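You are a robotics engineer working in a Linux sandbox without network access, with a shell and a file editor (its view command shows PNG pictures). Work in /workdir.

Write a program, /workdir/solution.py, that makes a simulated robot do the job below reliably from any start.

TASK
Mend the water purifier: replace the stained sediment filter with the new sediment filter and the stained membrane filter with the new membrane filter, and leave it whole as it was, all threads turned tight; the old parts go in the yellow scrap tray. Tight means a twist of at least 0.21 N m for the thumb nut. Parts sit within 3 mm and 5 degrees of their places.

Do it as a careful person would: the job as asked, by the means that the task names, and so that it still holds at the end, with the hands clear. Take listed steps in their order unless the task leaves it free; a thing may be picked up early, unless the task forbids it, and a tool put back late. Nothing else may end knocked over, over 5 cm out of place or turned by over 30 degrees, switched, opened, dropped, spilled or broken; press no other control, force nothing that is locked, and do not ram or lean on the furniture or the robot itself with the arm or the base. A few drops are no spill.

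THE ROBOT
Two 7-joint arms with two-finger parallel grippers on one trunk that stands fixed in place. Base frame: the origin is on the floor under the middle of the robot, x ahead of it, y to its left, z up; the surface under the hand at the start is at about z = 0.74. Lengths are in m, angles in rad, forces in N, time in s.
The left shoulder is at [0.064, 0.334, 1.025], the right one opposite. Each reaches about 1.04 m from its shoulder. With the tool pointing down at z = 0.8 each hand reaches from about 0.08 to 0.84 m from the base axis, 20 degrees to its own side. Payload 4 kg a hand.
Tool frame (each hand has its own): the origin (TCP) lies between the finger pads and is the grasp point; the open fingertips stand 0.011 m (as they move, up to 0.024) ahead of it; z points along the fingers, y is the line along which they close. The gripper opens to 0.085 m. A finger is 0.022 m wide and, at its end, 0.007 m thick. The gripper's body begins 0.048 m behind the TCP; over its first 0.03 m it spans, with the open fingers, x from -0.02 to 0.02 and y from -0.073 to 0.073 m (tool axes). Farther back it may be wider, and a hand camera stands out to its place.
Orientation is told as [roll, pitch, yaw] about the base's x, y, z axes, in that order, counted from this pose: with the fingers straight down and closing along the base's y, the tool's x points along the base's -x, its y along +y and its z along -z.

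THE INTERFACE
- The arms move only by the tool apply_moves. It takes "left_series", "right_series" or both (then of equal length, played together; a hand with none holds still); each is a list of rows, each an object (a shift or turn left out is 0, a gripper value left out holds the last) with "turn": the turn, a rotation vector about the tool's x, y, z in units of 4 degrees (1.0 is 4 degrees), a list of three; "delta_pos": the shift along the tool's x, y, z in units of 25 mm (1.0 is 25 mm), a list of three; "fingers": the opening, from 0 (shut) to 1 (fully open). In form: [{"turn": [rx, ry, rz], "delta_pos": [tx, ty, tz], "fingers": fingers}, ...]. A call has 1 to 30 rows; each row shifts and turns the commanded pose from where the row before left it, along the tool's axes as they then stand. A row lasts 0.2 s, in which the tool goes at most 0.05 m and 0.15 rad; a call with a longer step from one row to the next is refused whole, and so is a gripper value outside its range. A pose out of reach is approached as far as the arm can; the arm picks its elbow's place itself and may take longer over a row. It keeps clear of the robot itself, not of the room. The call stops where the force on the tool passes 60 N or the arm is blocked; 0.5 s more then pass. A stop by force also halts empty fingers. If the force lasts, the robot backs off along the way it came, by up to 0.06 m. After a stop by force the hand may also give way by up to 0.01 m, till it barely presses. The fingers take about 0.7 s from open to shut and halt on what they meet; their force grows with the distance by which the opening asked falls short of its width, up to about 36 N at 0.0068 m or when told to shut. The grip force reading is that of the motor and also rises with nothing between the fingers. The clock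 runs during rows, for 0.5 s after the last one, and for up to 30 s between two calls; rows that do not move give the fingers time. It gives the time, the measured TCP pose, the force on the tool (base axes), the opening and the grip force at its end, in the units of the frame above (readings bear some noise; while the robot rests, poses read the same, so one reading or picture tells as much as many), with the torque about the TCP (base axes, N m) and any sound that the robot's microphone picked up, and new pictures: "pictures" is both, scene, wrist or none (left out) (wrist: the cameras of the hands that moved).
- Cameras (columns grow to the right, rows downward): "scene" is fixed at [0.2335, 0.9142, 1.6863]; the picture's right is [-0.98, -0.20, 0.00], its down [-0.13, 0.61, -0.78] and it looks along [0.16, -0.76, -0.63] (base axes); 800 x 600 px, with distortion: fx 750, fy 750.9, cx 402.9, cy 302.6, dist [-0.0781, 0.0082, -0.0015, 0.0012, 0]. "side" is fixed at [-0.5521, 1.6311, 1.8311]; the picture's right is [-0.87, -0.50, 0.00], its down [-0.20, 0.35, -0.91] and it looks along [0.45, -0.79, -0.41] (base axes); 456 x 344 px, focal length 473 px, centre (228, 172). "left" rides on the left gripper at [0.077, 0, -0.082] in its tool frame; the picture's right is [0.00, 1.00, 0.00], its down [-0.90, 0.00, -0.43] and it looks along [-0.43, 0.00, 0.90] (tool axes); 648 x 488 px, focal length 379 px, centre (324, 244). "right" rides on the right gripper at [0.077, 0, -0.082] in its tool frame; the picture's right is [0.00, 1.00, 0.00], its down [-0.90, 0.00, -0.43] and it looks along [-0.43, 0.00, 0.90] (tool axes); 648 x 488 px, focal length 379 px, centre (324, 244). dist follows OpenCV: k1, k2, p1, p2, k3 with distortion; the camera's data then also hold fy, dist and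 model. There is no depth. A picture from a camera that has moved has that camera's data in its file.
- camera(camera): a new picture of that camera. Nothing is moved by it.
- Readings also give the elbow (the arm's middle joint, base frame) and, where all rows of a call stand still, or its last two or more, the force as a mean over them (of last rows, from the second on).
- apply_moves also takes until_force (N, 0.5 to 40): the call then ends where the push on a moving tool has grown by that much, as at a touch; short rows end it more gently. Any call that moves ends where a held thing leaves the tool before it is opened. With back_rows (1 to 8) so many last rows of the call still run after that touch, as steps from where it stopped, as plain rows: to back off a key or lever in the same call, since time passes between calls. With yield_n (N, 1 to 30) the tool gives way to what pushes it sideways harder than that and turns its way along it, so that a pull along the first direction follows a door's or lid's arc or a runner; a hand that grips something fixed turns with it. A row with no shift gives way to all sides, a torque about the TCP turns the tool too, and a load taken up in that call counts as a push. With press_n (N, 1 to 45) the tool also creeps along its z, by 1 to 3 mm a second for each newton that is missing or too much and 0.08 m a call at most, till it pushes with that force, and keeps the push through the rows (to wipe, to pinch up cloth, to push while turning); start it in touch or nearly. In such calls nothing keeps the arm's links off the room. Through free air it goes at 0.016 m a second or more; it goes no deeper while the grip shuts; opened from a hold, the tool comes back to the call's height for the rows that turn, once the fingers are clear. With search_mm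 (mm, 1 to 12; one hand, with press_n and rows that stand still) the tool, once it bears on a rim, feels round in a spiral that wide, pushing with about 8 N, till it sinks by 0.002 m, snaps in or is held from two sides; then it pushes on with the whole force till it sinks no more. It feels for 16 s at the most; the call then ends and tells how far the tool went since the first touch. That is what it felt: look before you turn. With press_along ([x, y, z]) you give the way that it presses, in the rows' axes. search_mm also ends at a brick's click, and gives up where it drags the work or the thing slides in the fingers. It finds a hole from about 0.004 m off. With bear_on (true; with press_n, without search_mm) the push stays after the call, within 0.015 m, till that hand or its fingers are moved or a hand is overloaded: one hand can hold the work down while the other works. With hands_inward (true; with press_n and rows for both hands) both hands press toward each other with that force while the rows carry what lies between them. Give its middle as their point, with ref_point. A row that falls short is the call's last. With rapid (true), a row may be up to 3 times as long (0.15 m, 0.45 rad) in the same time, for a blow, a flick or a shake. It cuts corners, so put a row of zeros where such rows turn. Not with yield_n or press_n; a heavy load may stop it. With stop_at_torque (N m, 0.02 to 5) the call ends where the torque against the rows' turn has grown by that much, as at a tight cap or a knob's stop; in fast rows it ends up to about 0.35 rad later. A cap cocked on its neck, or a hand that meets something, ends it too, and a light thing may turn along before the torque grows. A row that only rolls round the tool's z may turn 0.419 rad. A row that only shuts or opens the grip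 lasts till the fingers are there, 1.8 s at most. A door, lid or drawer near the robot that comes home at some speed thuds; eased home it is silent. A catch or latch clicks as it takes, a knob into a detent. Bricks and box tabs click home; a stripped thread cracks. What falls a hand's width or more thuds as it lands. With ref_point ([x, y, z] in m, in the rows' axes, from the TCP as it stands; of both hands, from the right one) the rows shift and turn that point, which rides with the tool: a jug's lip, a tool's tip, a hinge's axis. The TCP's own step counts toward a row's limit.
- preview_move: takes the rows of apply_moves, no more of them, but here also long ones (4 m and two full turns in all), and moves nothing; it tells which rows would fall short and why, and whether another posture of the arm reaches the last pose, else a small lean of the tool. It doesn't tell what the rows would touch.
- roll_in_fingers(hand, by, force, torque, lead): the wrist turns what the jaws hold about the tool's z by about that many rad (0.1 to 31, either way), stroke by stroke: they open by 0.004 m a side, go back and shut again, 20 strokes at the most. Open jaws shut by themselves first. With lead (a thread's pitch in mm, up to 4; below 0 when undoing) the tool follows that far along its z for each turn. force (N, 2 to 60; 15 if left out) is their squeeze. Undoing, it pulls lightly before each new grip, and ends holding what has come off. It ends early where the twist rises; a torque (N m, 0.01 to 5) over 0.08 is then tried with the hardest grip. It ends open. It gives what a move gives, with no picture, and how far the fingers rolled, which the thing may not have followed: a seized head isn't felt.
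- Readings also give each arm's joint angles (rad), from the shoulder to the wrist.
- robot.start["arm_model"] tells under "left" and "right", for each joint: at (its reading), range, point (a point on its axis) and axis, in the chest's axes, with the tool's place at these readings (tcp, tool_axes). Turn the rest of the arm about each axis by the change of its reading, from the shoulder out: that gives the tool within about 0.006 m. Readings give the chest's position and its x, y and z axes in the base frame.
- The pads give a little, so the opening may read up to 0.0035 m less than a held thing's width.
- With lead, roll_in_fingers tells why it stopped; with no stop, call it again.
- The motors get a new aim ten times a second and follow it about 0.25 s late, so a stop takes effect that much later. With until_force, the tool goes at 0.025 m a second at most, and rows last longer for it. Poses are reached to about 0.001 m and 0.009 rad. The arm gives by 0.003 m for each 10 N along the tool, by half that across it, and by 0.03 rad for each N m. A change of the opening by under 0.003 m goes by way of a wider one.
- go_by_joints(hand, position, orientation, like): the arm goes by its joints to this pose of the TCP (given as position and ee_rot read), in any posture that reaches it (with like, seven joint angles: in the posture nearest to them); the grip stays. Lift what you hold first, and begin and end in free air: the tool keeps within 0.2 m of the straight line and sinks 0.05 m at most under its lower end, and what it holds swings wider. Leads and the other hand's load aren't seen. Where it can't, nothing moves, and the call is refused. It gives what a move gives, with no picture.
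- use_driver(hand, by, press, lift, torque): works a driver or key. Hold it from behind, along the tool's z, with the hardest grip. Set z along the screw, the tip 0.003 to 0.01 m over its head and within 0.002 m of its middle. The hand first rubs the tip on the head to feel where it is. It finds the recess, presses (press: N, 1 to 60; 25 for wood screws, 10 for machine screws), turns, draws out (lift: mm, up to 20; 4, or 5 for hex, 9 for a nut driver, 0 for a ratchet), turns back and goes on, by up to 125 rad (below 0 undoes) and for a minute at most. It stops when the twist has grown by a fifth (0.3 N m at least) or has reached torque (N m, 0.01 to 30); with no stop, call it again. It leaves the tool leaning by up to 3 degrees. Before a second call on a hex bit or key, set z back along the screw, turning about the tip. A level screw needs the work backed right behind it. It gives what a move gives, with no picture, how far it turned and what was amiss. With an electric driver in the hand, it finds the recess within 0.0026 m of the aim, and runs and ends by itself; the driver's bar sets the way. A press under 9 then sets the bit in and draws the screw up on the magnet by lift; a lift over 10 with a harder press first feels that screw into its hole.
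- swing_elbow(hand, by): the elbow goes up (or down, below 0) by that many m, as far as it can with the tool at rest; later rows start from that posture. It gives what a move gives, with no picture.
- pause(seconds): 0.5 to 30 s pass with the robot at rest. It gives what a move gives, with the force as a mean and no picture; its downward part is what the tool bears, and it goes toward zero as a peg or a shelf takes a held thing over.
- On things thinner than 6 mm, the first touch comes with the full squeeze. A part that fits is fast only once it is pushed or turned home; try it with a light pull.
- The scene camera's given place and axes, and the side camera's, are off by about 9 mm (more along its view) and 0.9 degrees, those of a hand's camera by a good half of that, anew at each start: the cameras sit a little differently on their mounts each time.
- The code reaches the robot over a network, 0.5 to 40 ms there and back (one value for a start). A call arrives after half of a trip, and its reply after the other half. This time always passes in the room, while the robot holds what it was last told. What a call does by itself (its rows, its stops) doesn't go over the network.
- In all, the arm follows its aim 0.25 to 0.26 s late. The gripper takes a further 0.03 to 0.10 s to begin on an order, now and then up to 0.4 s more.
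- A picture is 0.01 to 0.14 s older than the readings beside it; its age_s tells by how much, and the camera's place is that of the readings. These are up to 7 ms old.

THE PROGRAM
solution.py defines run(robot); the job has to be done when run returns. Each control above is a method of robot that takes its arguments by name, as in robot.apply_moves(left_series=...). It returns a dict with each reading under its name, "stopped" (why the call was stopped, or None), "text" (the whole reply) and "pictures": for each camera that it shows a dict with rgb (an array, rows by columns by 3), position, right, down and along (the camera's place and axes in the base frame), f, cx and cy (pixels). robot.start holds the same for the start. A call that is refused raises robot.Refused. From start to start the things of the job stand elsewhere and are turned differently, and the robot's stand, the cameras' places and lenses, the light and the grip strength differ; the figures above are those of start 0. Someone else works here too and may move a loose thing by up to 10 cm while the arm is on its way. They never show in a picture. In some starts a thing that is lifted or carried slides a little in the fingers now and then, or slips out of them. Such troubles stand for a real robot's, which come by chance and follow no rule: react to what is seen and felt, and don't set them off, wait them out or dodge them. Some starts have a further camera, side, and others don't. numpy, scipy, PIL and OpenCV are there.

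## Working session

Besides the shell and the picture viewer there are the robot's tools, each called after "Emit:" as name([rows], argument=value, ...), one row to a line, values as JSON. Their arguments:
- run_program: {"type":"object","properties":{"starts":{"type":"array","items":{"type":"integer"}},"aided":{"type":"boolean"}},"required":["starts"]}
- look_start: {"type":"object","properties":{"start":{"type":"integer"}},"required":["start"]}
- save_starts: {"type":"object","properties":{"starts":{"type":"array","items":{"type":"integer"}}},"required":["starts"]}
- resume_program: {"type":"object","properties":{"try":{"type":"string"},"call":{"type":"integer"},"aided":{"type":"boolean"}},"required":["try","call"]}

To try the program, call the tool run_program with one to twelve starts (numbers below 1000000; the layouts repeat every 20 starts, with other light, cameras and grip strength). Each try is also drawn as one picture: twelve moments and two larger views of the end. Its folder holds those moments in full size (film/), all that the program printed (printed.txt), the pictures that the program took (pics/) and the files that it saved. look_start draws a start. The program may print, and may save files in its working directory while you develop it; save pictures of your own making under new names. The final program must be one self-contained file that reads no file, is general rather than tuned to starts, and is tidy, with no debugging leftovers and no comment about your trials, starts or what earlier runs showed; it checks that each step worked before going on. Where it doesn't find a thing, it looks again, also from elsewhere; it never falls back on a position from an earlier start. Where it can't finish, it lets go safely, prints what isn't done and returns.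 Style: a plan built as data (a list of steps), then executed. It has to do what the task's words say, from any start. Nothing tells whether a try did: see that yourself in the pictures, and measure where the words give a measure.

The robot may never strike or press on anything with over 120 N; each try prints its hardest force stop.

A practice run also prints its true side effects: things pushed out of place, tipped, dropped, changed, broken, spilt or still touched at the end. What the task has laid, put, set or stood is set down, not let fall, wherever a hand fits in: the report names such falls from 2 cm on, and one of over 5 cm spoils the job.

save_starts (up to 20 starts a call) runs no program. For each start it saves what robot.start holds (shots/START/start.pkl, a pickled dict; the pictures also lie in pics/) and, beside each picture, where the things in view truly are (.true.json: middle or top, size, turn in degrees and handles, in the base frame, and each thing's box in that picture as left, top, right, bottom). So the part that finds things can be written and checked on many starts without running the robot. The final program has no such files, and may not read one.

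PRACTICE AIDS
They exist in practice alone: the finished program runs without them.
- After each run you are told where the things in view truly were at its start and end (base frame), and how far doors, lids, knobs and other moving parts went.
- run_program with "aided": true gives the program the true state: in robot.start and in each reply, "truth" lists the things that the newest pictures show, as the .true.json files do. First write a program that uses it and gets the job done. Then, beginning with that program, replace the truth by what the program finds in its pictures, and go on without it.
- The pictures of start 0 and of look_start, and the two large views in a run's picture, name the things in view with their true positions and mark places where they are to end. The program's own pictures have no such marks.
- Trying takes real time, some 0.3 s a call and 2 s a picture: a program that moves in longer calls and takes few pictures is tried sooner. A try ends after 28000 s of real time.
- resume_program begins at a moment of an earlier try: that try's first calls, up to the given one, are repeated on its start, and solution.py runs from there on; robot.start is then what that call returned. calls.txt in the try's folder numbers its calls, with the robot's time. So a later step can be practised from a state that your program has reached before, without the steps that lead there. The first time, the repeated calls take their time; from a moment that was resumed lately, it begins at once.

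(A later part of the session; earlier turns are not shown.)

```bash
cd /workdir; cat src/g_job.py
```

```text
# ---------------------------------------------------------------- the job

SURVEY = [(0.34, -0.26, 1.22, -0.6), (0.58, -0.28, 1.12, -0.6), (0.56, -0.05, 1.12, 0.0),
          (0.32, -0.03, 1.22, 0.0), (0.32, 0.12, 1.15, 0.0)]
SEARCH = SURVEY + [(0.48, 0.1, 1.1, -0.8), (0.48, 0.1, 1.1, -2.8), (0.45, -0.25, 1.15, -2.0), (0.45, -0.25, 1.15, -3.8)]
PITCH = 0.00125 / (2 * np.pi)   # a nut's rise for each radian
THREAD = 0.0078                 # a loose nut rests this far above its seat
SLACK = 0.009                   # a part may have slid this far in the fingers
WIGGLES = (0.0008, 0.0016, 0.0024, 0.0032, 0.0016, 0.004, 0.0016)


class Job:
    """The steps of the job. Each checks its own result, and can be begun again after a Trouble."""

    def __init__(self, robot):
        self.arms = [Arm(robot, 'right'), Arm(robot, 'left')]
        self.bench = Bench()

    # ---- looking

    def use(self, arm):
        """Get the other arm out of the way, and this one's camera calibrated."""
        for other in self.arms:
            if other is not arm:
                other.travel(other.rest)
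        if not arm.calibrated and not self.bench.base.lost:
            self.calibrate(arm, [], FIXED)

    def views_around(self, arm, place, z, back=0.0):
        """Views of a place from three sides, with the tool so far back from it."""
        views, table = [], self.bench.table
        for turn in (0.9, 2.5, 4.1):
            yaw = arm.easy_yaw(place, turn)
            x, y = place - turned(np.array([back, 0]), yaw)
            y = max(y, table.wall + 0.16) if table else y
            arm.travel(arm.drawn_in(tool_down(x, y, max(z, arm.carrying_height()), yaw)))
            views.append(arm.look())
        return views

    def calibrate(self, arm, views, play):
        """Fit the camera's place on the hand to views of the purifier from all around."""
        base = self.bench.base
        views += self.views_around(arm, transform(base.pose, np.array([-0.1 * (arm.name == 'left'), 0, 0]))[:2], 1.07)
        if fit(base, views, self.bench.scene, play, calibrate=True, reaches=(20, 12, 6, 3, 2)) < SURE:
            arm.mount = frame()
            base.lose()
            raise Trouble('the purifier does not look as it should')
        arm.calibrated = True

    def survey(self):
        """Find the things, and where the table is free."""
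        arm, bench = self.arms[0], self.bench
        self.use(arm)
        views = []
        for viewpoint in SURVEY:
            arm.travel(tool_down(*viewpoint))
            views.append(arm.look())
        parts = [thing for thing in bench.things.values() if thing.holder is bench.base]
        bench.base.put(candidates(BASE, parts, views, TABLE, around(frame(), np.inf))[0])
        bench.base.lost = False
        self.calibrate(arm, views, ON_TABLE)
        for thing in bench.things.values():
            if thing.lost:
                bench.locate(thing, views)
        bench.table = Table(views, bench.scene)

    def find(self, thing):
        """Find a lost thing, however it lies: around where it was, or else where a look from afar suggests."""
        arm, seen_before = self.arms[0], thing.pose[2, 3] > 0
        if seen_before and self.look_around(thing):
            return
        for viewpoint in SEARCH:
            self.use(arm)
            arm.travel(tool_down(*viewpoint))
            if self.bench.locate(thing, [arm.look()], fallen=thing.kind.hold) and self.look_around(thing):
                return
        raise Trouble(f'the {thing.name} is nowhere to be seen')

    def look_around(self, thing):
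        """Look from three sides at where a thing may be; again if it is off their middle. Gives whether it is there."""
        for _ in range(2):
            thing.lose()
            last = thing.pose
            arm = max(self.arms, key=lambda arm: min(arm.ceiling(last[:2, 3]), 1.0))
            self.use(arm)
            views = self.views_around(arm, last[:2, 3], 1.04, back=0.07)
            if not self.bench.locate(thing, views, 0.2, fallen=thing.kind.hold) or apart(thing.pose, last) < 0.07:
                break
        return not thing.lost

    def sight(self, arm, thing=None, earlier=None):
        """Look whether all is where it was, and fix a thing's place, also by an earlier view. Gives the view."""
        view, target = arm.look(), thing and (thing.holder or thing)
        for moved in self.bench.review(view, target):
            raise Trouble(f'the {moved.name} is not where it was')
        if earlier:
            latest = target.local
            fit(target, [earlier, view], self.bench.scene, reaches=(7, 3, 2))
            if apart(target.local, latest) > 0.004:
                target.local = latest
        return view

    # ---- handling

    def arm_for(self, thing, *poses):
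        """The arm that can lift a thing at all of these poses; the right one where both can with ease."""
        def margin(arm):
            return min(0.03, *(arm.headroom(thing, pose[:2, 3]) for pose in poses))
        arm = max(self.arms, key=margin)
        return arm if margin(arm) >= 0 else None

    def arm_at(self, thing, pose):
        arm = self.arm_for(thing, pose)
        if arm is None:
            raise Trouble(f'no arm can lift the {thing.name} at {pose[:2, 3].round(2)}')
        return arm

    def lower(self, arm, goal):
        """Go down to a pose, feeling for anything in the way."""
        if arm.move(goal, step=0.005, until_force=5):
            self.bench.snags.append(arm.pose)
            raise Trouble(f'the {arm.name} hand met something on its way down')

    def grasp(self, arm, thing, hold, goal=None):
        """Shut the fingers on a thing, after a look from high up and another from close by."""
        bench, fitted = self.bench, thing.holder is self.bench.base
        turns = np.array((0, np.pi) if fitted and thing.kind is not NUT else hold.turns)
        heights = height_map([] if fitted else bench.besides(thing))
        score = bench.ease(arm, hold, heights, thing.pose[2, 3], thing.pose[None, :2, 3], heading(thing.pose) + turns)
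        if thing.kind is thing.kinds[0] and thing.kind.period and goal is not None:
            score[:, 0] -= 0.002 * arm.strain(goal[:2, 3], heading(goal) + turns)

        def tool(rise=0.0):
            pose = thing.pose @ level(0, 0, 0, turns[score.argmax()]) @ hold.tool
            return arm.under_ceiling(pose, pose[2, 3] + rise)

        self.use(arm)
        arm.come_over(tool(), CLEAR + thing.hang)
        arm.hold = hold
        arm.grip(hold.opening)
        view = self.sight(arm, thing)
        self.lower(arm, plumb(tool(0.045)))
        self.sight(arm, thing, view)
        self.lower(arm, tool(0.045))
        self.lower(arm, tool())
        self.shut(arm, thing)

    def shut(self, arm, thing):
        arm.grip(0)
        if abs(arm.opening - arm.hold.width) > 0.004:
            self.bench.snags.append(arm.pose)
            arm.grip(arm.hold.opening)
            thing.lose()
            raise Trouble(f'the fingers did not get hold of the {thing.name}')

    def lift(self, arm, thing):
        """Take up the thing that is between the shut fingers."""
        seen, before = np.linalg.inv(arm.pose) @ thing.pose, (thing.holder, thing.local)
        flipped = thing.kind.period > 0 and (seen @ arm.hold.tool)[1, 1] < 0
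        thing.holder, thing.local = arm, np.linalg.inv(level(0, 0, 0, np.pi * flipped) @ arm.hold.tool)
        thing.local[[0, 2], 3] = seen[[0, 2], 3]
        arm.held = thing
        if arm.feel(min(0.03, arm.ceiling(arm.aim[:2, 3]) - arm.aim[2, 3]), force=12, step=0.005):
            arm.held, (thing.holder, thing.local) = None, before
            arm.grip(arm.hold.opening)
            raise Trouble(f'the {thing.name} is stuck')
        arm.rise(arm.carrying_height())

    def fetch(self, thing, goal=None):
        """Get a thing, upright, into a hand that can bring it to the goal; if need be by way of the table."""
        while True:
            arm, hold = thing.holder, thing.kind.hold
            if arm not in self.arms:
                arm = goal is not None and self.arm_for(thing, thing.pose, goal) or self.arm_at(thing, thing.pose)
                self.grasp(arm, thing, hold, goal)
                self.lift(arm, thing)
            elif arm.hold is not thing.kinds[0].hold:
                self.set_down(thing, self.bench.free_spot(thing, [arm]))
                if thing.kind.slant:
                    self.grasp(arm, thing, thing.kind.slant)
                    self.lift(arm, thing)
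                    thing.turn_up()
            elif goal is not None and arm.headroom(thing, goal[:2, 3]) < 0:
                self.set_down(thing, self.bench.free_spot(thing, [arm, self.arm_at(thing, goal)]))
            else:
                return arm

    def let_go(self, arm, thing):
        arm.held = None
        arm.grip(arm.hold.opening)
        arm.rise(CLEAR + thing.hang)

    def set_down(self, thing, spot, holder=None):
        """Set the held thing down at a spot on the table or in the tray, and see that it rests there."""
        arm, bench = thing.holder, self.bench
        tool = spot @ np.linalg.inv(thing.local)
        arm.come_over(tool, arm.carrying_height())
        self.sight(arm, holder)
        arm.move(at_height(tool, arm.aim[2, 3]))
        self.lower(arm, shifted(tool, (0, 0, 0.04)))
        if not arm.feel(-0.09, force=3, step=0.003):
            raise Trouble(f'the {thing.name} found nothing to stand on')
        early = (thing.pose - spot)[2, 3]
        thing.put(level(*thing.pose[:2, 3], spot[2, 3], heading(thing.pose)), arm)
        if early > 0.016:
            bench.snags.append(arm.pose)
            raise Trouble(f'the {thing.name} met something on its way down')
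        thing.put(thing.pose, holder)
        self.let_go(arm, thing)
        if fit(thing, [arm.look()], bench.scene) < SURE:
            thing.lose()
            raise Trouble(f'the {thing.name} is not where it was set down')

    def start_over(self, thing, why):
        """Set the held thing down, to be looked at and gripped anew."""
        self.set_down(thing, self.bench.free_spot(thing, [thing.holder]))
        thing.lose()
        raise Trouble(f'the {thing.name} {why}')

    def insert(self, thing, rest=0.0):
        """Bring a thing to its seat and lower it till it bears, so far above that; nudge it off any rim."""
        bench = self.bench
        arm = self.fetch(thing, bench.seat(thing))
        place, yaw, turn = bench.seat(thing)[:2, 3], heading(bench.base.pose), 0.0
        if thing.kind is NUT:
            turn = arm.easy_yaw(place) - yaw
        elif not thing.kind.period:
            turn = min((0, np.pi), key=lambda flip: arm.strain(place, yaw + flip))

        def goal(rise):
            return bench.seat(thing) @ level(0, 0, rest + rise, turn) @ np.linalg.inv(thing.local)

        aside = goal(0)[:3, 1] * np.sign(goal(0)[:2, 1] @ (arm.chain.shoulder[:2] - place))
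        arm.come_over(shifted(goal(0), 0.06 * aside), arm.carrying_height())
        view = self.sight(arm, bench.base)
        arm.come_over(goal(0), arm.carrying_height())
        if thing.kind is not PLATE:
            self.lower(arm, arm.under_ceiling(goal(0), goal(0.04)[2, 3]))
            self.sight(arm, bench.base, view)
        arm.move(arm.under_ceiling(goal(0), goal(0.018 if thing.kind is NUT else 0.038)[2, 3]))
        nearly_in = 0
        for radius in WIGGLES:
            if not arm.feel(goal(-0.008)[2, 3] - arm.aim[2, 3], force=2, step=0.0012):
                break
            short = (arm.pose - goal(0))[2, 3]
            nearly_in += short < SLACK and thing.kind is not NUT
            if short < 0.0025 or nearly_in > 2 or thing.kind is NUT and self.on_stud(arm):
                return arm
            arm.wiggle(0.0008 * nearly_in or radius)
        self.start_over(thing, 'does not go into its place')

    def check_seated(self, arm, thing):
        """Touch the top of a part with the shut fingers, to tell that it sits in its place."""
        touch = tool_down(*thing.pose[:2, 3], thing.pose[2, 3] + thing.kind.top + FINGERTIP, heading(arm.aim))
        arm.grip(0)
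        for z in (arm.aim[2, 3], touch[2, 3] + 0.02):
            arm.move(arm.under_ceiling(touch, z))
        touched = arm.feel(touch[2, 3] - 0.004 - arm.aim[2, 3], force=3, step=0.0015)
        proud = (arm.pose - touch)[2, 3]
        arm.rise(CLEAR + thing.hang)
        if not touched:
            thing.lose()
        elif proud > 0.002:
            thing.local = shifted(thing.local, (0, 0, proud))
        else:
            return
        raise Trouble(f'the {thing.name} does not sit in its place')

    # ---- turning nuts

    def hold_nut(self, nut):
        arm = self.arm_at(nut, nut.pose)
        self.grasp(arm, nut, NUT.hold)
        return arm

    def regrip(self, arm, nut, way, least=0.8):
        """Take a new hold on a nut if little room is left for a stroke one way. Gives how long that can be."""
        wall = self.bench.table.wall
        if arm.spin_room(way, wall) < least:
            arm.grip(NUT.hold.opening)
            arm.spin(-way * arm.spin_room(-way, wall), (nut.pose @ NUT.hold.tool - arm.aim)[2, 3])
            if arm.spin_room(way, wall) < least:
                self.grasp(arm, nut, NUT.hold)      # comes anew, with the elbow away from the wall
            else:
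                self.shut(arm, nut)
        return arm.spin_room(way, wall)

    def stroke(self, arm, nut, angle, **options):
        """Turn a nut along its thread. Gives whether the guard on the torque ended that."""
        yaw = heading(arm.aim) + angle / 2
        stopped = arm.spin(angle, PITCH * angle, **options)
        nut.local = shifted(nut.local, (0, 0, PITCH * (angle / 2 + wrap(heading(arm.aim) - yaw))))
        return stopped

    def run_down(self, arm, nut, gap):
        """Turn a nut down till it is so far above its seat. Gives whether it got stiff before that."""
        while (angle := (self.bench.gap(nut) - gap) / PITCH) > 0.3:
            if self.stroke(arm, nut, -min(self.regrip(arm, nut, -1), angle),
                           step=0.4 if self.bench.gap(nut) > 0.0015 else 0.2, stop_at_torque=0.12):
                return True
        return False

    def wrench(self, arm, nut, torque):
        """Turn a nut in small steps. Gives whether the twist reached the torque, or all that the fingers can give."""
        twists, least = [0.0] * 3, 1.0
        for _ in range(int(self.regrip(arm, nut, -1, least=1.6) / 0.08)):
            self.stroke(arm, nut, -0.08, step=0.05)
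            twists.append(arm.moment[2])
            means, least = np.convolve(twists, np.ones(3) / 3, 'valid'), min(least, arm.opening)
            slipping = means.max() > 0.7 * torque and twists[-1] < means.max() / 2 and arm.opening > least + 0.001
            if means[-1] >= torque or slipping:
                return True
        return False

    def on_stud(self, arm):
        """Whether the held nut is hemmed in from both sides."""
        start, blocked = arm.aim, []
        for side in (1, -1):
            blocked.append(arm.move(start @ frame((0, 0.003 * side, 0)), step=0.001, until_force=4))
            arm.move(start)
        return all(blocked)

    def on_thread(self, arm, nut):
        """Whether a light pull shows the held nut to be on its thread. If not, it stays lifted."""
        start = arm.aim
        held = arm.feel(0.005, force=3.5, step=0.001)
        if held:
            arm.move(start)
        else:
            nut.local = shifted(nut.local, (0, 0, 0.005))
        return held

    # ---- the steps

    def unscrew(self, nut):
        if nut.holder is not self.bench.base:
            return
        arm = self.hold_nut(nut)
        for _ in range(20):
            self.stroke(arm, nut, self.regrip(arm, nut, 1))
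            if self.bench.gap(nut) > 0.7 * THREAD and not self.on_thread(arm, nut):
                return self.lift(arm, nut)
        raise Trouble(f'the {nut.name} does not come off')

    def lay_aside(self, thing):
        if thing.holder is None and thing.kind is thing.kinds[0] and thing.pose[2, 3] < TABLE + 0.002:
            return
        arm, plate = self.fetch(thing), self.bench.things['clamp plate']
        taken = []
        if plate.holder is self.bench.base:
            taken = [Thing('room for the plate', [PLATE], None, self.bench.free_spot(plate, self.arms[:1]))]
        self.set_down(thing, self.bench.free_spot(thing, [arm], taken))

    def scrap(self, thing):
        tray = self.bench.tray
        if not self.bench.in_tray(thing) or thing.holder in self.arms:
            arm = self.fetch(thing, tray.pose)
            self.set_down(thing, self.bench.scrap_spot(thing, arm), tray)

    def put_in(self, thing):
        bench = self.bench
        if thing.holder is bench.base:
            self.lay_aside(thing)
        arm = self.insert(thing)
        arm.feel(-0.012, force=8, step=0.0015)
        thing.put(bench.seat(thing), bench.base)
        self.let_go(arm, thing)
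        self.check_seated(arm, thing)

    def screw_on(self, nut):
        """Start a nut on its stud, and run it down till it is nearly home."""
        bench = self.bench
        if nut.holder is bench.base:
            arm = self.hold_nut(nut)
        else:
            arm = self.insert(nut, THREAD)
            arm.feel(-0.006, force=2, step=0.001)
            arm.held = None
            nut.put(shifted(bench.seat(nut), (0, 0, THREAD)), bench.base)
        for gap in (THREAD - 0.003, 0.001):
            self.run_down(arm, nut, gap)
            if not self.on_thread(arm, nut):
                self.lift(arm, nut)
                self.start_over(nut, 'did not take the thread')
        self.let_go(arm, nut)

    def tighten(self, nut, torque=None):
        """Turn a nut down till it bears on the plate, and then on to a torque."""
        arm, tight = self.hold_nut(nut), False
        while not tight and self.run_down(arm, nut, -0.004):
            tight = torque is None or self.wrench(arm, nut, torque)
        nut.local = self.bench.seats[nut.name]
        self.let_go(arm, nut)
        if not tight:
            raise Trouble(f'the {nut.name} does not get tight')

    def withdraw(self):
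        """Set down whatever is held, and get the hands clear."""
        for arm in self.arms:
            if arm.held:
                self.set_down(arm.held, self.bench.free_spot(arm.held, [arm]))
            arm.travel(arm.rest)

    # ---- running them

    def back_off(self):
        """Bring both hands up into free air."""
        for arm in self.arms:
            if not arm.held and arm.hold and arm.opening < arm.hold.opening - 0.004:
                arm.grip(arm.hold.opening)
            arm.rise(arm.carrying_height())

    def attempt(self, step, arguments):
        """Do a step, starting it again after a Trouble. Gives whether it got done."""
        arguments = [self.bench.things.get(argument, argument) for argument in arguments]
        for _ in range(8):
            try:
                self.back_off()
                for thing in self.bench.things.values():
                    if thing.lost and step not in (Job.survey, Job.withdraw):
                        self.find(thing)
                step(self, *arguments)
                return True
            except Trouble as trouble:
                print(f'{step.__name__}: {trouble}')
        return False


PLAN = [
    (Job.survey,),
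    (Job.lay_aside, 'first pipe'),
    (Job.lay_aside, 'second pipe'),
    (Job.unscrew, 'first nut'),
    (Job.lay_aside, 'first nut'),
    (Job.unscrew, 'second nut'),
    (Job.lay_aside, 'second nut'),
    (Job.lay_aside, 'clamp plate'),
    (Job.scrap, 'stained sediment filter'),
    (Job.put_in, 'new sediment filter'),
    (Job.scrap, 'stained membrane filter'),
    (Job.put_in, 'new membrane filter'),
    (Job.put_in, 'clamp plate'),
    (Job.screw_on, 'second nut'),
    (Job.screw_on, 'first nut'),
    (Job.tighten, 'first nut'),
    (Job.tighten, 'second nut', 0.45),
    (Job.tighten, 'first nut', 0.45),
    (Job.put_in, 'second pipe'),
    (Job.put_in, 'first pipe'),
    (Job.withdraw,),
]


def run(robot):
    job = Job(robot)
    for index, (step, *arguments) in enumerate(PLAN):
        if not job.attempt(step, arguments):
            job.attempt(Job.withdraw, [])
            print('Not done:', '; '.join(' '.join(map(str, [step.__name__, *rest])) for step, *rest in PLAN[index:]))
            return
    print('The purifier is mended.')
```

```bash
cd /workdir; cat dev/wrap.py dev/x5.py dev/x6.py dev/vr.py dev/l.sh dev/build.sh dev/ed.py; ls runs | tail -20
```

```text
# ================= practice wrapper (not part of the final program)
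import builtins as _b, pickle as _pk, os as _os, time as _time, traceback as _tb
np.set_printoptions(suppress=True, linewidth=250, precision=1)
_S = dict(t=0.0, n=0, truth=None, cpu=0.0)
def log(*a):
    with open('log.txt', 'a') as f: _b.print('%4d %6.1f' % (_S['n'], _S['t']), *a, file=f)
def print(*a):
    log('PRINT', *a); _b.print('%.0f' % _S['t'], *a)
    if 'nowhere' in a[0] and QUIT: raise _Quit()
class _Quit(Exception): pass
QUIT = True
class _Robot:
    def __init__(s, robot): s._r = robot; s.start = robot.start; s.Refused = robot.Refused
    def __getattr__(s, name):
        if name.startswith('_'): raise AttributeError(name)
        def f(**k):
            _S['n'] += 1
            try: r = getattr(s._r, name)(**k)
            except s.Refused as e:
                log('REFUSED', name, k, e); raise
            _S['t'] = r.get('t', _S['t'])
            if name == 'camera': _S['truth'] = r.get('truth'); return r
            if name == 'pause': return r
            a = k.get('hand') or ('left' if 'left_series' in k else 'right')
            rows = k.get(a + '_series', [])
            what = 'joints' if not rows else 'grip' if 'fingers' in rows[0] else 'rows%d' % len(rows)
            ex = [l[:110] for l in r['text'].split('\n') if not l.startswith(('left_', 'right_', 'chest', 't:', 'hardest', 'stops so far', 'truth')) and 'joints allow' not in l]
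            ex = ['FORCE' if 'changed by as much' in l else 'TORQUE' if 'torque grew' in l else l for l in ex]
            log('  ', a[0], what, *[f'{x}={k[x]}' for x in k if x in ('until_force', 'stop_at_torque', 'press_n')], np.array(r[a + '_position']) * 1000, 'rot', r[a + '_ee_rot'], 'F', r[a + '_wrist_force'], 'M', r[a + '_moment'], 'w', r[a + '_gripper_width'], 'elb', np.round(np.array(r[a + '_elbow']) * 100).astype(int), *ex)
            return r
        return f
def _true(thing):
    if not _S['truth']: return ''
    name = {'purifier': 'purifier base', 'scrap tray': 'scrap'}.get(thing.name, thing.name.replace('new ', ''))
    name = 'thumb nut' if 'nut' in name else 'link pipe' if 'pipe' in name else name
    c = thing.middle
    xs = [x for x in _S['truth'] if x['name'] == name]
    if not xs: return 'true -'
    x = min(xs, key=lambda x: np.linalg.norm(np.array(x.get('centre', x.get('top'))) - c))
    dy = np.degrees(wrap(heading(thing.pose) - np.radians(x['yaw']), np.pi)) if thing.kind.period else 0
    return f"err {(c - x.get('centre', x.get('top'))) * 1000} {dy:.1f} tilt {x.get('tilt')}"
_fit = fit
def fit(thing, views, scene, *a, **k):
    p = thing.pose; s = _fit(thing, views, scene, *a, **k)
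    log('  fit', thing.name + "'" * thing.kinds.index(thing.kind), 'sup %.2f' % s, 'moved', (thing.pose - p)[:3, 3] * 1000, 'at', thing.pose[:3, 3] * 1000, '%.1f' % np.degrees(heading(thing.pose)), _true(thing))
    return s
_look = Arm.look
def _dump(job):
    return {t.name: (t.holder.name if t.holder else None, t.local, t.lost, t.kinds.index(t.kind)) for t in job.bench.things.values()}
def _lookw(self):
    v = _look(self); job = _S['job']
    with open('views.pkl', 'ab') as f:
        _pk.dump(dict(n=_S['n'], arm=self.name, tool=self.pose, opening=self.opening, mount=self.mount, things=_dump(job), truth=_S['truth']), f)
    log('LOOK', self.name, ('held %s %s' % (self.held.name, _true(self.held))) if self.held else '')
    return v
Arm.look = _lookw
_attempt = Job.attempt
def _attemptw(self, step, arguments):
    _S['index'] += 1
    with open('state%02d.pkl' % _S['index'], 'wb') as f:
        _pk.dump(dict(index=_S['index'], n=_S['n'], t=_S['t'], start={k: _S['start'][k] for k in ('arm_model', 'chest position')}, things=_dump(self), table=self.bench.table and {k: v for k, v in vars(self.bench.table).items()},
                      arms=[dict(mount=a.mount, calibrated=a.calibrated, aim=a.aim, held=a.held and a.held.name) for a in self.arms]), f)
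    log('STEP', _S['index'], step.__name__, *arguments, 'cpu %.0f' % _time.process_time())
    return _attempt(self, step, arguments)
Job.attempt = _attemptw
_init = Job.__init__
def _initw(self, robot):
    _init(self, robot); _S['job'] = self; st = _S.get('state')
    if st:
        holders = {**self.bench.things, **{a.name: a for a in self.arms}}
        for name, (h, local, lost, *k) in st['things'].items():
            t = self.bench.things[name]; t.holder, t.local, t.lost, t.kind = holders.get(h), local, lost, t.kinds[k[0] if k else 0]
        self.bench.table = Table.__new__(Table); vars(self.bench.table).update(st['table']); tb = self.bench.table
        if 'top' not in vars(tb): tb.top = (XS[:, None] > XS[np.flatnonzero(tb.bare.any(1))[0] - 3]) & (YS > tb.wall)
        for a, d in zip(self.arms, st['arms']):
            vars(a).update(d); a.held = self.bench.things.get(d['held']); a.hold = a.held and a.held.kind.hold
Job.__init__ = _initw
_run = run
def run(robot):
    global PLAN
    robot = _Robot(robot); _S['index'] = -1; plan = PLAN
    if robot.start['t'] > 1:
        st = _S['state'] = _pk.load(open(RESUME, 'rb')); robot.start = {**robot.start, **st['start']}
        _S.update(index=st['index'] - 1, n=st['n'], t=st['t']); PLAN = PLAN[st['index']:]
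    if STOP: PLAN = PLAN[:STOP - _S['index'] - 1]
    _S['start'] = robot.start
    try: _run(robot)
    except _Quit: pass
    except Exception:
        log(_tb.format_exc()); raise
    finally: PLAN = plan
    log('END cpu %.0f' % _time.process_time())
_done = set()
def drop(self, thing, key, height, tilt):
    if key in _done: return self.lay_aside(thing)
    arm = self.fetch(thing); kind = thing.kind
    big = Thing(thing.name, [replace(kind, solids=[Solid('white', 0, 0.1, 0.05)])])
    try: spot = self.bench.free_spot(big, [arm])
    except Trouble: spot = self.bench.free_spot(thing, [arm])
    tool = spot @ np.linalg.inv(thing.local); arm.come_over(tool, arm.carrying_height())
    arm.move(arm.aim @ frame(turn=tilt)); arm.move(at_height(arm.aim, TABLE + thing.hang + height))
    _done.add(key); arm.held = None; thing.lose(); arm.grip(0.085)
    raise Trouble('dropped on purpose')
PLAN = [(Job.survey,), (drop, 'new sediment filter', 1, 0.02, (0, 0.5, 0)), (drop, 'first pipe', 2, 0.08, (0.8, 0, 0)),
        (Job.unscrew, 'first nut'), (drop, 'first nut', 3, 0.15, (0, 0.9, 0)), (Job.withdraw,)]
# replay of logged views
import sys, pickle, json, glob
exec(''.join(open('/workdir/src/'+f).read() for f in sorted(__import__('os').listdir('/workdir/src'))))
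exec('def draw' + open('/workdir/dev/vt.py').read().split('def draw')[1].split('def calibrated')[0])
np.set_printoptions(suppress=True, linewidth=200, precision=1)
class FA(Arm):
    def __init__(s): pass
def looks(run):
    L = {}
    with open(f'/workdir/runs/{run}/views.pkl', 'rb') as f:
        while True:
            try: d = pickle.load(f)
            except EOFError: break
            L[d['n']] = d
    for d, p in zip(L.values(), sorted([p for p in glob.glob(f'/workdir/runs/{run}/pics/*.png') if '/000_' not in p], key=lambda p: int(p.split('/')[-1].split('_')[0]))): d['file'] = p
    return L
def replay(d, bench=None):
    bench = bench or Bench(); arm = FA(); arm.name = d['arm']; arm.pose = d['tool']; arm.opening = float(d['opening']); arm.mount = d['mount']; arm.held = None
    holders = {**bench.things, d['arm']: arm}
    for name, (h, local, lost, *k) in d['things'].items():
        t = bench.things[name]; t.holder, t.local, t.lost, t.kind = holders.get(h), np.eye(4) if local is None else local, lost, t.kinds[k[0] if k else 0]
        if h == d['arm']: arm.held = t
    j = json.load(open(d['file'][:-4] + '.json')); j['rgb'] = cv2.imread(d['file'])[..., ::-1]
    return bench, View(j, arm)
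def err(d, thing):
    name = {'purifier': 'purifier base', 'scrap tray': 'scrap'}.get(thing.name, thing.name.replace('new ', ''))
    name = 'thumb nut' if 'nut' in name else 'link pipe' if 'pipe' in name else name
    c = thing.middle
    xs = [x for x in d['truth'] if x['name'] == name]
    if not xs: return np.full(3, np.nan)
    x = min(xs, key=lambda x: np.linalg.norm(np.array(x.get('centre', x.get('top'))) - c))
    return (c - x.get('centre', x.get('top'))) * 1000
#!/bin/bash
# l.sh rundir : tidy log
sed 's/head pan, tilt: \[[^]]*\]//; s/ elb \[[^]]*\]//; s/  */ /g; s/; the commanded pose is now the measured one//' /workdir/runs/$1/log.txt
#!/bin/bash
# build.sh [final] | build.sh dev [RESUME state file] [STOP index]
cd /workdir; cat src/*.py > solution.py
if [ "$1" != final ]; then cat dev/wrap.py >> solution.py; echo "RESUME, STOP = '$2', ${3:-0}" >> solution.py; fi
python3 -c "import ast;ast.parse(open('solution.py').read())" && wc -l solution.py
def edit(p, *pairs):
    p='/workdir/'+p; s=open(p).read()
    for a,b in pairs:
        assert s.count(a)==1, (p,a,s.count(a))
        s=s.replace(a,b)
    open(p,'w').write(s)
def between(p,a,b,new):
    p='/workdir/'+p; s=open(p).read(); i=s.index(a); j=s.index(b,i); open(p,'w').write(s[:i]+new+s[j:])
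019_start3
020_start3
021_start6
022_start21
022_start22
022_start24
022_start25
022_start27
022_start28
022_start29
022_start30
022_start31
022_start32
022_start33
022_start37
023_start25
023_start27
024_start22
024_start28
024_start33
```

```bash
cd /workdir; dev/l.sh 024_start28 | grep -n -A75 'dropped on purpose' | cut -c1-200 | head -130
```

```text
59: 47 125.0 PRINT drop: dropped on purpose
60- 48 126.6 r rows5 [585.6 35.7 990.8] rot [0.002, 0.499, -1.309] F [1.3, 0.7, 0.7] M [0.02, -0.01, 0.0] w 0.0853
61- 49 128.5 r rows6 [585.7 38. 991.1] rot [0.0, 0.004, -1.312] F [-0.3, -0.3, 0.2] M [0.0, 0.01, -0.01] w 0.0853
62- 50 132.0 r joints [ 503.6 104.5 1039.9] rot [0.002, 0.0, -0.213] F [0.2, -0.6, -0.6] M [-0.02, 0.01, 0.01] w 0.0853
63- 52 133.0 LOOK right 
64- 53 138.5 r joints [ 537. 110.1 1040. ] rot [0.002, -0.003, -1.81] F [1.1, 0.8, 0.4] M [0.03, -0.04, 0.01] w 0.0853
65- 55 139.6 LOOK right 
66- 56 144.6 r joints [ 593.7 39.3 1040.2] rot [-0.002, -0.002, 2.871] F [0.6, 0.4, 0.7] M [-0.01, -0.03, 0.0] w 0.0853
67- 58 145.7 LOOK right 
68- 58 145.7 fit new sediment filter sup 0.19 moved [-0.2 -1.9 18.7] at [425.1 110.6 788.7] -86.7 err [-203.6 101.3 98.7] 0.0 tilt 90
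69- 58 145.7 fit new sediment filter sup 0.12 moved [-0.3 -4. -0. ] at [639.7 -8. 740. ] -74.9 err [ 10.7 -19. 50. ] 0.0 tilt 90
70- 58 145.7 fit new sediment filter sup 0.09 moved [ 7.6 -12.7 -0. ] at [623.6 10.3 740. ] -74.9 err [-5.4 -0.7 50. ] 0.0 tilt 90
71- 58 145.7 fit new sediment filter sup 0.12 moved [ 0.9 -3. 0. ] at [637.9 26. 740. ] -74.9 err [ 8.9 15. 50. ] 0.0 tilt 90
72- 58 145.7 fit new sediment filter sup 0.09 moved [-1.8 10.7 -0. ] at [605.2 51.7 740. ] -74.9 err [-23.8 40.7 50. ] 0.0 tilt 90
73- 58 145.7 fit new sediment filter sup 0.09 moved [-12.9 -0.1 -4.2] at [453.1 139.9 770.8] -75.0 err [-164.5 132.5 79.9] 0.0 tilt 90
74- 58 145.7 fit new sediment filter sup 0.31 moved [ 5.7 9.4 -4.8] at [444.7 125.4 770.2] -75.2 err [-189.4 108.3 79.8] 0.0 tilt 90
75- 58 145.7 fit new sediment filter sup 0.07 moved [ 0. -3.9 4. ] at [481. 94.1 779. ] -75.0 err [-149.8 87.2 88.8] 0.0 tilt 90
76- 58 145.7 fit new sediment filter sup 0.08 moved [-11.9 1.9 1.9] at [460.1 117.9 776.9] -74.8 err [-158.5 105.9 86.2] 0.0 tilt 90
77- 58 145.7 fit new sediment filter sup 0.07 moved [2.2 0.8 5.2] at [396.2 89.8 910.2] -74.9 err [-234.8 83.6 220. ] 0.0 tilt 90
78- 58 145.7 fit new sediment filter sup 0.04 moved [-3.7 -7.9 -5.3] at [408.3 153.1 899.7] -74.9 err [-219.6 142.1 209.7] 0.0 tilt 90
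79- 58 145.7 fit new sediment filter sup 0.11 moved [ 3.7 -0.9 0.8] at [421.7 181.1 905.8] -75.0 err [-210.3 169.8 215.8] 0.0 tilt 90
80- 58 145.7 fit new sediment filter sup 0.11 moved [ -7.3 1.8 -10.6] at [377.7 66.8 894.4] -75.0 err [-242.7 54.9 203.9] 0.0 tilt 90
81- 58 145.7 fit new sediment filter' sup 0.48 moved [ 1. 0.6 -0. ] at [626. 14.6 740. ] -65.2 err [-0.5 -1.8 -0.4] 89.8 tilt 90
82- 58 145.7 fit new sediment filter' sup 0.11 moved [ 1.5 -2.4 -0. ] at [659.5 -30.4 740. ] 140.5 err [ 25.9 -37.6 -0.4] -64.5 tilt 90
83- 58 145.7 fit new sediment filter' sup 0.11 moved [ 0.1 0.6 -0. ] at [661.1 -6.4 740. ] 150.8 err [ 26.9 -14.5 -0.4] -54.2 tilt 90
84- 58 145.7 fit new sediment filter' sup 0.11 moved [-0.8 -6.5 -0. ] at [618.2 31.5 740. ] -65.4 err [-8.3 15.1 -0.4] 89.6 tilt 90
85- 58 145.7 fit new sediment filter' sup 0.08 moved [-21.6 -2.4 7.1] at [411.4 116.6 782.1] 164.6 err [-216.8 104.6 42.4] -40.4 tilt 90
86- 58 145.7 fit new sediment filter' sup 0.02 moved [10. 3.3 32.5] at [476. 140.3 807.5] -150.8 err [-159.1 126. 66.8] 4.2 tilt 90
87- 58 145.7 fit new sediment filter' sup 0.01 moved [-4.5 -5.8 2.2] at [464.5 110.2 777.2] -179.4 err [-175.5 99. 35.1] -24.4 tilt 90
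88- 58 145.7 fit new sediment filter' sup 0.08 moved [ 6.5 -0.7 31.8] at [394.5 148.3 806.8] -120.3 err [-238.9 129.1 65.4] 34.7 tilt 90
89- 58 145.7 fit new sediment filter' sup 0.13 moved [7.6 1.2 2.3] at [476.6 81.2 907.3] -13.5 err [-152.1 70.3 167.6] -38.5 tilt 90
90- 58 145.7 fit new sediment filter' sup 0.14 moved [-6.6 10.6 2.7] at [390.4 195.6 907.7] -176.0 err [-238.3 186.4 168. ] -21.0 tilt 90
91- 58 145.7 fit new sediment filter' sup 0.08 moved [-3.8 3.6 3.8] at [462.2 59.6 908.8] 3.7 err [-160.8 49. 168.4] -21.3 tilt 90
92- 58 145.7 fit new sediment filter' sup 0.06 moved [ 3.2 0.8 -0. ] at [460.2 149.8 905. ] -56.8 err [-165.9 134.5 164.8] -81.8 tilt 90
93- 59 164.4 r joints [ 560.1 38.3 1039.9] rot [0.005, 0.0, -0.353] F [-0.3, -0.8, -0.5] M [0.0, 0.0, -0.02] w 0.0853
94- 61 165.5 LOOK right 
95- 62 170.9 r joints [ 594.1 39.3 1039.7] rot [0.0, -0.006, -1.95] F [-1.9, -0.3, 1.9] M [0.0, 0.01, -0.01] w 0.0853
96- 64 172.0 LOOK right 
97- 65 177.0 r joints [ 640.9 -38. 1040.3] rot [-0.003, -0.002, 2.74] F [-0.1, 0.0, 0.7] M [-0.02, 0.01, -0.05] w 0.0853
98- 67 178.1 LOOK right 
99- 67 178.1 fit new sediment filter sup 0.00 moved [ -2.3 -0.1 -20.7] at [423. 112.4 749.3] -86.7 err [-203.3 101.7 59.2] 0.0 tilt 90
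100- 67 178.1 fit new sediment filter sup 0.10 moved [-0.7 -7.6 0. ] at [456.3 102.4 740. ] -65.2 err [-172.7 91.4 50. ] 0.0 tilt 90
101- 67 178.1 fit new sediment filter sup 0.05 moved [-2.2 4.6 0. ] at [634.8 21.6 740. ] -65.2 err [ 5.8 10.6 50. ] 0.0 tilt 90
102- 67 178.1 fit new sediment filter sup 0.06 moved [-1. -1.5 -0. ] at [621. 30.5 740. ] -65.2 err [-8. 19.5 50. ] 0.0 tilt 90
103- 67 178.1 fit new sediment filter sup 0.20 moved [ 2.3 3.1 -0. ] at [636.3 -3.9 740. ] -65.2 err [ 7.3 -14.9 50. ] 0.0 tilt 90
104- 67 178.1 fit new sediment filter sup 0.12 moved [-12.4 -2. 4.9] at [465.6 102. 779.9] -65.1 err [-156.9 92.5 89.6] 0.0 tilt 90
105- 67 178.1 fit new sediment filter sup 0.08 moved [-10. 1.2 1.5] at [468. 126.2 776.5] -64.8 err [-150. 110.6 85.6] 0.0 tilt 90
106- 67 178.1 fit new sediment filter sup 0.06 moved [ -1.4 -26.5 -12.8] at [494.6 53.5 762.2] -65.6 err [-133.8 61.3 69.8] 0.0 tilt 90
107- 67 178.1 fit new sediment filter sup 0.07 moved [-2.5 9.5 -1.6] at [493.5 125.5 773.4] -65.2 err [-135.3 110.8 83.3] 0.0 tilt 90
108- 67 178.1 fit new sediment filter sup 0.25 moved [-7.6 3.9 -2.9] at [461.4 95.9 902.1] -64.9 err [-167.2 72.8 211.2] 0.0 tilt 90
109- 67 178.1 fit new sediment filter sup 0.05 moved [11.8 -0.1 2.9] at [588.8 -91.1 907.9] -65.0 err [ -61.6 -104. 214.8] 0.0 tilt 90
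110- 67 178.1 fit new sediment filter sup 0.09 moved [ 5.2 -6.3 1.2] at [444.2 4.7 906.2] -65.3 err [-189.7 -0.7 215.8] 0.0 tilt 90
111- 67 178.1 fit new sediment filter sup 0.05 moved [ 7.4 -5.8 4.3] at [452.4 26.2 909.3] -65.1 err [-181.3 17.4 219.1] 0.0 tilt 90
112- 67 178.1 fit new sediment filter' sup 0.66 moved [ 1.4 7.1 -0. ] at [626.4 15.1 740. ] -65.3 err [-0.1 -1.4 -0.4] 89.7 tilt 90
113- 67 178.1 fit new sediment filter' sup 0.08 moved [-0.1 -0.3 0. ] at [618.9 31.7 740. ] -66.3 err [-7.7 15.2 -0.4] 88.7 tilt 90
114- 67 178.1 fit new sediment filter' sup 0.16 moved [-1.8 -6. -0. ] at [653.2 -28. 740. ] 149.8 err [ 19. -35.9 -0.4] -55.2 tilt 90
115- 67 178.1 fit new sediment filter' sup 0.07 moved [ 7. 10.8 -0. ] at [644. 54.8 740. ] -109.3 err [13. 38.2 -0.4] 45.7 tilt 90
116- 67 178.1 fit new sediment filter' sup 0.08 moved [-6.5 -0.4 2.1] at [441.5 103.6 777.1] 152.8 err [-187.2 92.6 37.4] -52.2 tilt 90
117- 67 178.1 fit new sediment filter' sup 0.02 moved [ 6.4 -10.4 16.6] at [484.4 108.6 791.6] 170.9 err [-150.4 98.4 51.3] -34.1 tilt 90
118- 67 178.1 fit new sediment filter' sup 0.04 moved [11.7 -2.4 15.1] at [486.7 137.6 790.1] -161.4 err [-147.6 124.8 49.8] -6.4 tilt 90
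119- 67 178.1 fit new sediment filter' sup 0.02 moved [-6. 3.6 -7.1] at [451. 89.6 767.9] 141.0 err [-181.3 81.2 27.8] -64.0 tilt 90
120- 67 178.1 fit new sediment filter' sup 0.05 moved [ 4.9 0.6 -0.7] at [464.9 113.6 904.3] -156.2 err [-176.1 96.9 161. ] -1.2 tilt 90
121- 67 178.1 fit new sediment filter' sup 0.03 moved [ 4.3 0.7 25.3] at [470.3 134.7 930.3] 147.9 err [-158.3 123.8 190.6] -57.1 tilt 90
122- 67 178.1 fit new sediment filter' sup 0.05 moved [ 2.4 5.5 -0.3] at [471.4 100.5 904.7] 154.7 err [-162.9 92.1 164.3] -50.3 tilt 90
123- 67 178.1 fit new sediment filter' sup 0.11 moved [-6. 7.2 16.8] at [442. 93.2 921.8] 170.2 err [-185. 81.9 182. ] -34.8 tilt 90
124- 68 193.9 r joints [ 490.5 -158.1 1120.7] rot [0.001, -0.002, -1.981] F [0.7, -0.2, 0.7] M [-0.01, 0.0, 0.01] w 0.0853
125- 69 200.0 r joints [ 340.1 -280.2 1199.9] rot [0.002, -0.002, -0.597] F [-0.1, 0.1, -0.2] M [-0.01, 0.03, -0.06] w 0.0853
126- 70 203.0 l joints [ 377.9 259. 1125.3] rot [-0.004, 0.004, 0.47] F [-0.1, 0.0, 0.0] M [0.02, 0.0, 0.0] w 0.0852
127- 71 206.5 l joints [ 426.1 98.3 1070.2] rot [-0.002, 0.002, 0.328] F [0.3, 0.0, -0.3] M [-0.01, -0.02, -0.05] w 0.0852
128- 73 207.5 LOOK left 
129- 74 213.0 l joints [ 426.1 98.7 1070.2] rot [0.003, 0.0, 1.927] F [0.2, 0.7, -0.3] M [-0.03, 0.01, -0.02] w 0.0852
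130- 76 214.0 LOOK left 
131- 77 219.5 l joints [ 426.3 98.6 1069.8] rot [0.002, 0.0, -2.758] F [1.0, 0.6, -0.2] M [0.01, 0.03, 0.03] w 0.0852
132- 79 220.5 LOOK left 
133- 79 220.5 fit purifier sup 0.63 moved [-0. -0. 0.] at [431.8 -1.3 740. ] -86.7 err [-0.2 -0.3 0. ] 0.3 tilt 0
134- 80 225.4 l rows1 [ 425.1 98.2 1074.9] rot [0.002, 0.0, -2.758] F [0.2, -0.3, 0.2] M [-0.02, 0.0, 0.0] w 0.0852
```

```bash
cd /workdir; dev/l.sh 024_start28 | sed -n 134,215p | grep -v 'sup 0.[01]' | cut -c1-200 | head -60
```

```text
 80 225.4 l rows1 [ 425.1 98.2 1074.9] rot [0.002, 0.0, -2.758] F [0.2, -0.3, 0.2] M [-0.02, 0.0, 0.0] w 0.0852
 81 230.2 l joints [ 613.5 22.7 1075. ] rot [-0.001, 0.0, -1.138] F [1.1, 0.2, 1.2] M [0.0, 0.0, 0.0] w 0.0852
 82 231.4 l rows3 [ 626.7 15.3 1047.6] rot [-0.001, 0.0, -1.14] F [0.8, -0.4, -0.1] M [0.0, 0.03, 0.0] w 0.0852
 83 232.4 l grip [ 626.6 15.5 1047.1] rot [-0.001, 0.0, -1.14] F [-0.5, -1.0, 0.3] M [0.03, -0.04, -0.01] w 0.0804
 85 233.4 LOOK left 
 85 233.4 fit new sediment filter' sup 0.72 moved [-1.5 0.6 0. ] at [624.8 15.7 740. ] -65.0 err [-1.6 -0.7 -0.4] -90.0 tilt 90
 85 233.4 fit new membrane filter sup 0.88 moved [ 0.6 -7.6 -0. ] at [598.4 -97.5 740. ] -0.0 err [-0.6 -1.5 0. ] 0.0 tilt 0
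 86 240.4 l rows30 until_force=5 [626.8 16.4 896.4] rot [-0.001, 0.0, -1.138] F [0.2, -0.1, 0.0] M [0.0, 0.02, 0.02] w 0.0804
 87 244.4 l rows17 until_force=5 [626.1 15.4 811.4] rot [-0.002, 0.0, -1.131] F [0.2, -0.8, -0.1] M [-0.01, 0.04, 0.01] w 0.0804
 89 245.4 LOOK left 
 89 245.4 fit new sediment filter' sup 0.55 moved [ 0. -0.8 0. ] at [624.8 14.9 740. ] -64.3 err [-1.6 -1.5 -0.4] -89.3 tilt 90
 89 245.4 fit new sediment filter' sup 0.23 moved [-2.9 4.8 -0. ] at [628.1 9.8 740. ] -65.6 err [ 1.6 -6.6 -0.4] 89.4 tilt 90
 89 245.4 fit new sediment filter' sup 0.55 moved [-0. 0. 0.] at [624.8 15. 740. ] -64.3 err [-1.6 -1.5 -0.4] -89.3 tilt 90
 90 248.3 l rows1 until_force=5 [626.7 14.5 811.7] rot [-0.002, 0.0, -1.122] F [0.3, 0.8, -0.4] M [0.03, 0.03, -0.02] w 0.0804
 91 250.8 l rows10 until_force=5 [626.8 15. 766.9] rot [-0.002, 0.0, -1.122] F [1.0, 0.5, 0.1] M [0.04, 0.0, 0.02] w 0.0804
 92 252.5 l grip [626.8 14.9 767.3] rot [-0.002, 0.0, -1.122] F [0.0, 0.0, 0.5] M [0.07, 0.02, 0.07] w 0.0517
 93 254.5 l rows7 until_force=12 [626.9 14.2 797.1] rot [0.0, 0.0, -1.122] F [-0.7, -1.1, -2.2] M [-0.02, -0.01, 0.02] w 0.0517
 94 257.2 l rows11 [ 626.4 14. 1046.5] rot [-0.002, 0.002, -1.122] F [-0.4, -0.3, -2.9] M [0.02, 0.01, 0.02] w 0.0517
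 95 258.4 l rows3 [ 613.9 21.2 1072.8] rot [-0.002, 0.0, -1.122] F [0.6, 0.7, -2.6] M [-0.02, -0.01, 0.01] w 0.0517
 96 273.5 l joints [ 595.4 56.8 1075.3] rot [0.0, -0.004, 1.052] F [-0.4, -0.7, -2.2] M [0.01, -0.03, -0.02] w 0.0517
 98 274.5 LOOK left held new sediment filter err [-0.1 0.2 -0.4] -89.7 tilt 90
 99 281.3 l rows30 until_force=5 [595.6 58.1 924.8] rot [-0.004, 0.0, 1.046] F [0.7, -0.1, -0.8] M [0.02, -0.03, 0.01] w 0.0517
 100 286.7 l rows24 until_force=5 [595.5 56.9 804.5] rot [-0.005, 0.0, 1.043] F [0.6, -0.3, -1.1] M [0.0, 0.0, -0.01] w 0.0517
 101 290.2 l rows30 until_force=3 [595.7 57.1 767.5] rot [-0.005, 0.0, 1.043] F [0.6, 0.8, -2.4] M [-0.04, -0.01, 0.02] w 0.0517 FORCE
 102 291.3 l grip [595.8 57. 767.7] rot [-0.005, 0.0, 1.043] F [0.5, -0.4, 0.1] M [0.02, -0.04, -0.01] w 0.0804
 103 294.5 l rows13 [ 593.4 57.2 1076.2] rot [-0.005, 0.0, 1.043] F [0.0, -0.5, -0.6] M [0.03, 0.04, 0.01] w 0.0804
 105 295.6 LOOK left 
 105 295.6 fit new sediment filter' sup 0.65 moved [ 4.4 -5. -0. ] at [599.8 51.2 740. ] 59.3 err [-1.2 -0.6 -0.4] -89.7 tilt 90
 106 297.5 l joints [ 613.5 74.5 1074.5] rot [0.002, -0.004, 1.035] F [1.0, 0.3, -0.2] M [0.04, 0.01, 0.03] w 0.0804
 107 298.2 l grip [ 613.3 74.3 1074.6] rot [0.002, -0.005, 1.035] F [-0.2, 0.3, -0.5] M [0.01, 0.01, 0.03] w 0.0804
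 109 299.2 LOOK left 
 109 299.2 fit new sediment filter' sup 0.62 moved [-0.2 -0.3 0. ] at [599.6 50.9 740. ] 59.1 err [-1.3 -0.9 -0.4] -89.9 tilt 90
 110 306.1 l rows30 until_force=5 [613.8 75. 927.4] rot [-0.002, 0.0, 1.035] F [-0.5, -0.6, -0.6] M [0.01, 0.0, -0.01] w 0.0804
 111 311.2 l rows23 until_force=5 [612.5 75.3 815.1] rot [-0.002, 0.0, 1.035] F [0.8, -0.6, -0.4] M [0.04, 0.0, -0.01] w 0.0804
 113 312.3 LOOK left 
 113 312.3 PRINT drop: the new sediment filter is not where it was
 114 316.8 l rows7 [611.8 74. 991. ] rot [-0.004, 0.0, 1.033] F [0.7, 0.6, 0.4] M [0.02, 0.01, 0.01] w 0.0804
 115 319.2 l joints [ 470.7 247.1 1085.7] rot [-0.002, 0.0, 0.882] F [-0.3, 0.1, 0.7] M [0.01, 0.0, -0.01] w 0.0804
 116 323.8 l joints [ 329.9 420.3 1180.1] rot [0.0, 0.0, 0.602] F [-0.3, 0.6, -0.1] M [0.01, 0.0, 0.04] w 0.0804
 117 328.3 r joints [ 436.4 -105.4 1120.3] rot [0.004, -0.002, -0.408] F [-1.2, -0.3, 0.4] M [-0.04, 0.03, 0.02] w 0.0853
 118 330.7 r joints [ 532. 70.4 1039.1] rot [-0.003, 0.002, -0.277] F [0.8, -0.2, -0.9] M [0.02, -0.02, 0.0] w 0.0853
 120 331.8 LOOK right 
 121 337.3 r joints [ 567.8 74.5 1039.4] rot [0.0, -0.002, -1.88] F [-0.7, -1.1, 0.0] M [-0.02, 0.0, 0.0] w 0.0853
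 123 338.3 LOOK right 
 124 343.4 r joints [ 619.5 -0.6 1040.2] rot [-0.002, -0.003, 2.802] F [0.2, 0.3, 0.1] M [-0.03, 0.01, 0.01] w 0.0853
 126 344.4 LOOK right 
 126 344.4 fit new sediment filter sup 0.59 moved [-0.5 0.1 4.1] at [424.8 112.6 774.1] -86.7 err [-177.6 55.4 84.1] 0.0 tilt 90
 126 344.4 fit new sediment filter' sup 0.55 moved [-0.4 -3.8 0. ] at [600.6 52.2 740. ] 59.5 err [-0.4 0.3 -0.4] -89.5 tilt 90
 127 372.5 r joints [ 479.7 -139.9 1120.2] rot [0.0, -0.002, -1.956] F [-0.1, 0.3, 0.6] M [0.01, 0.01, 0.02] w 0.0853
 128 378.5 r joints [ 340. -280.3 1200.1] rot [0.004, -0.003, -0.602] F [-0.2, 0.2, 0.9] M [0.02, 0.0, 0.01] w 0.0853
 129 383.3 l joints [ 465.3 235.9 1127.8] rot [-0.004, 0.0, 0.886] F [-0.4, 0.0, -0.8] M [0.02, 0.0, 0.02] w 0.0804
```

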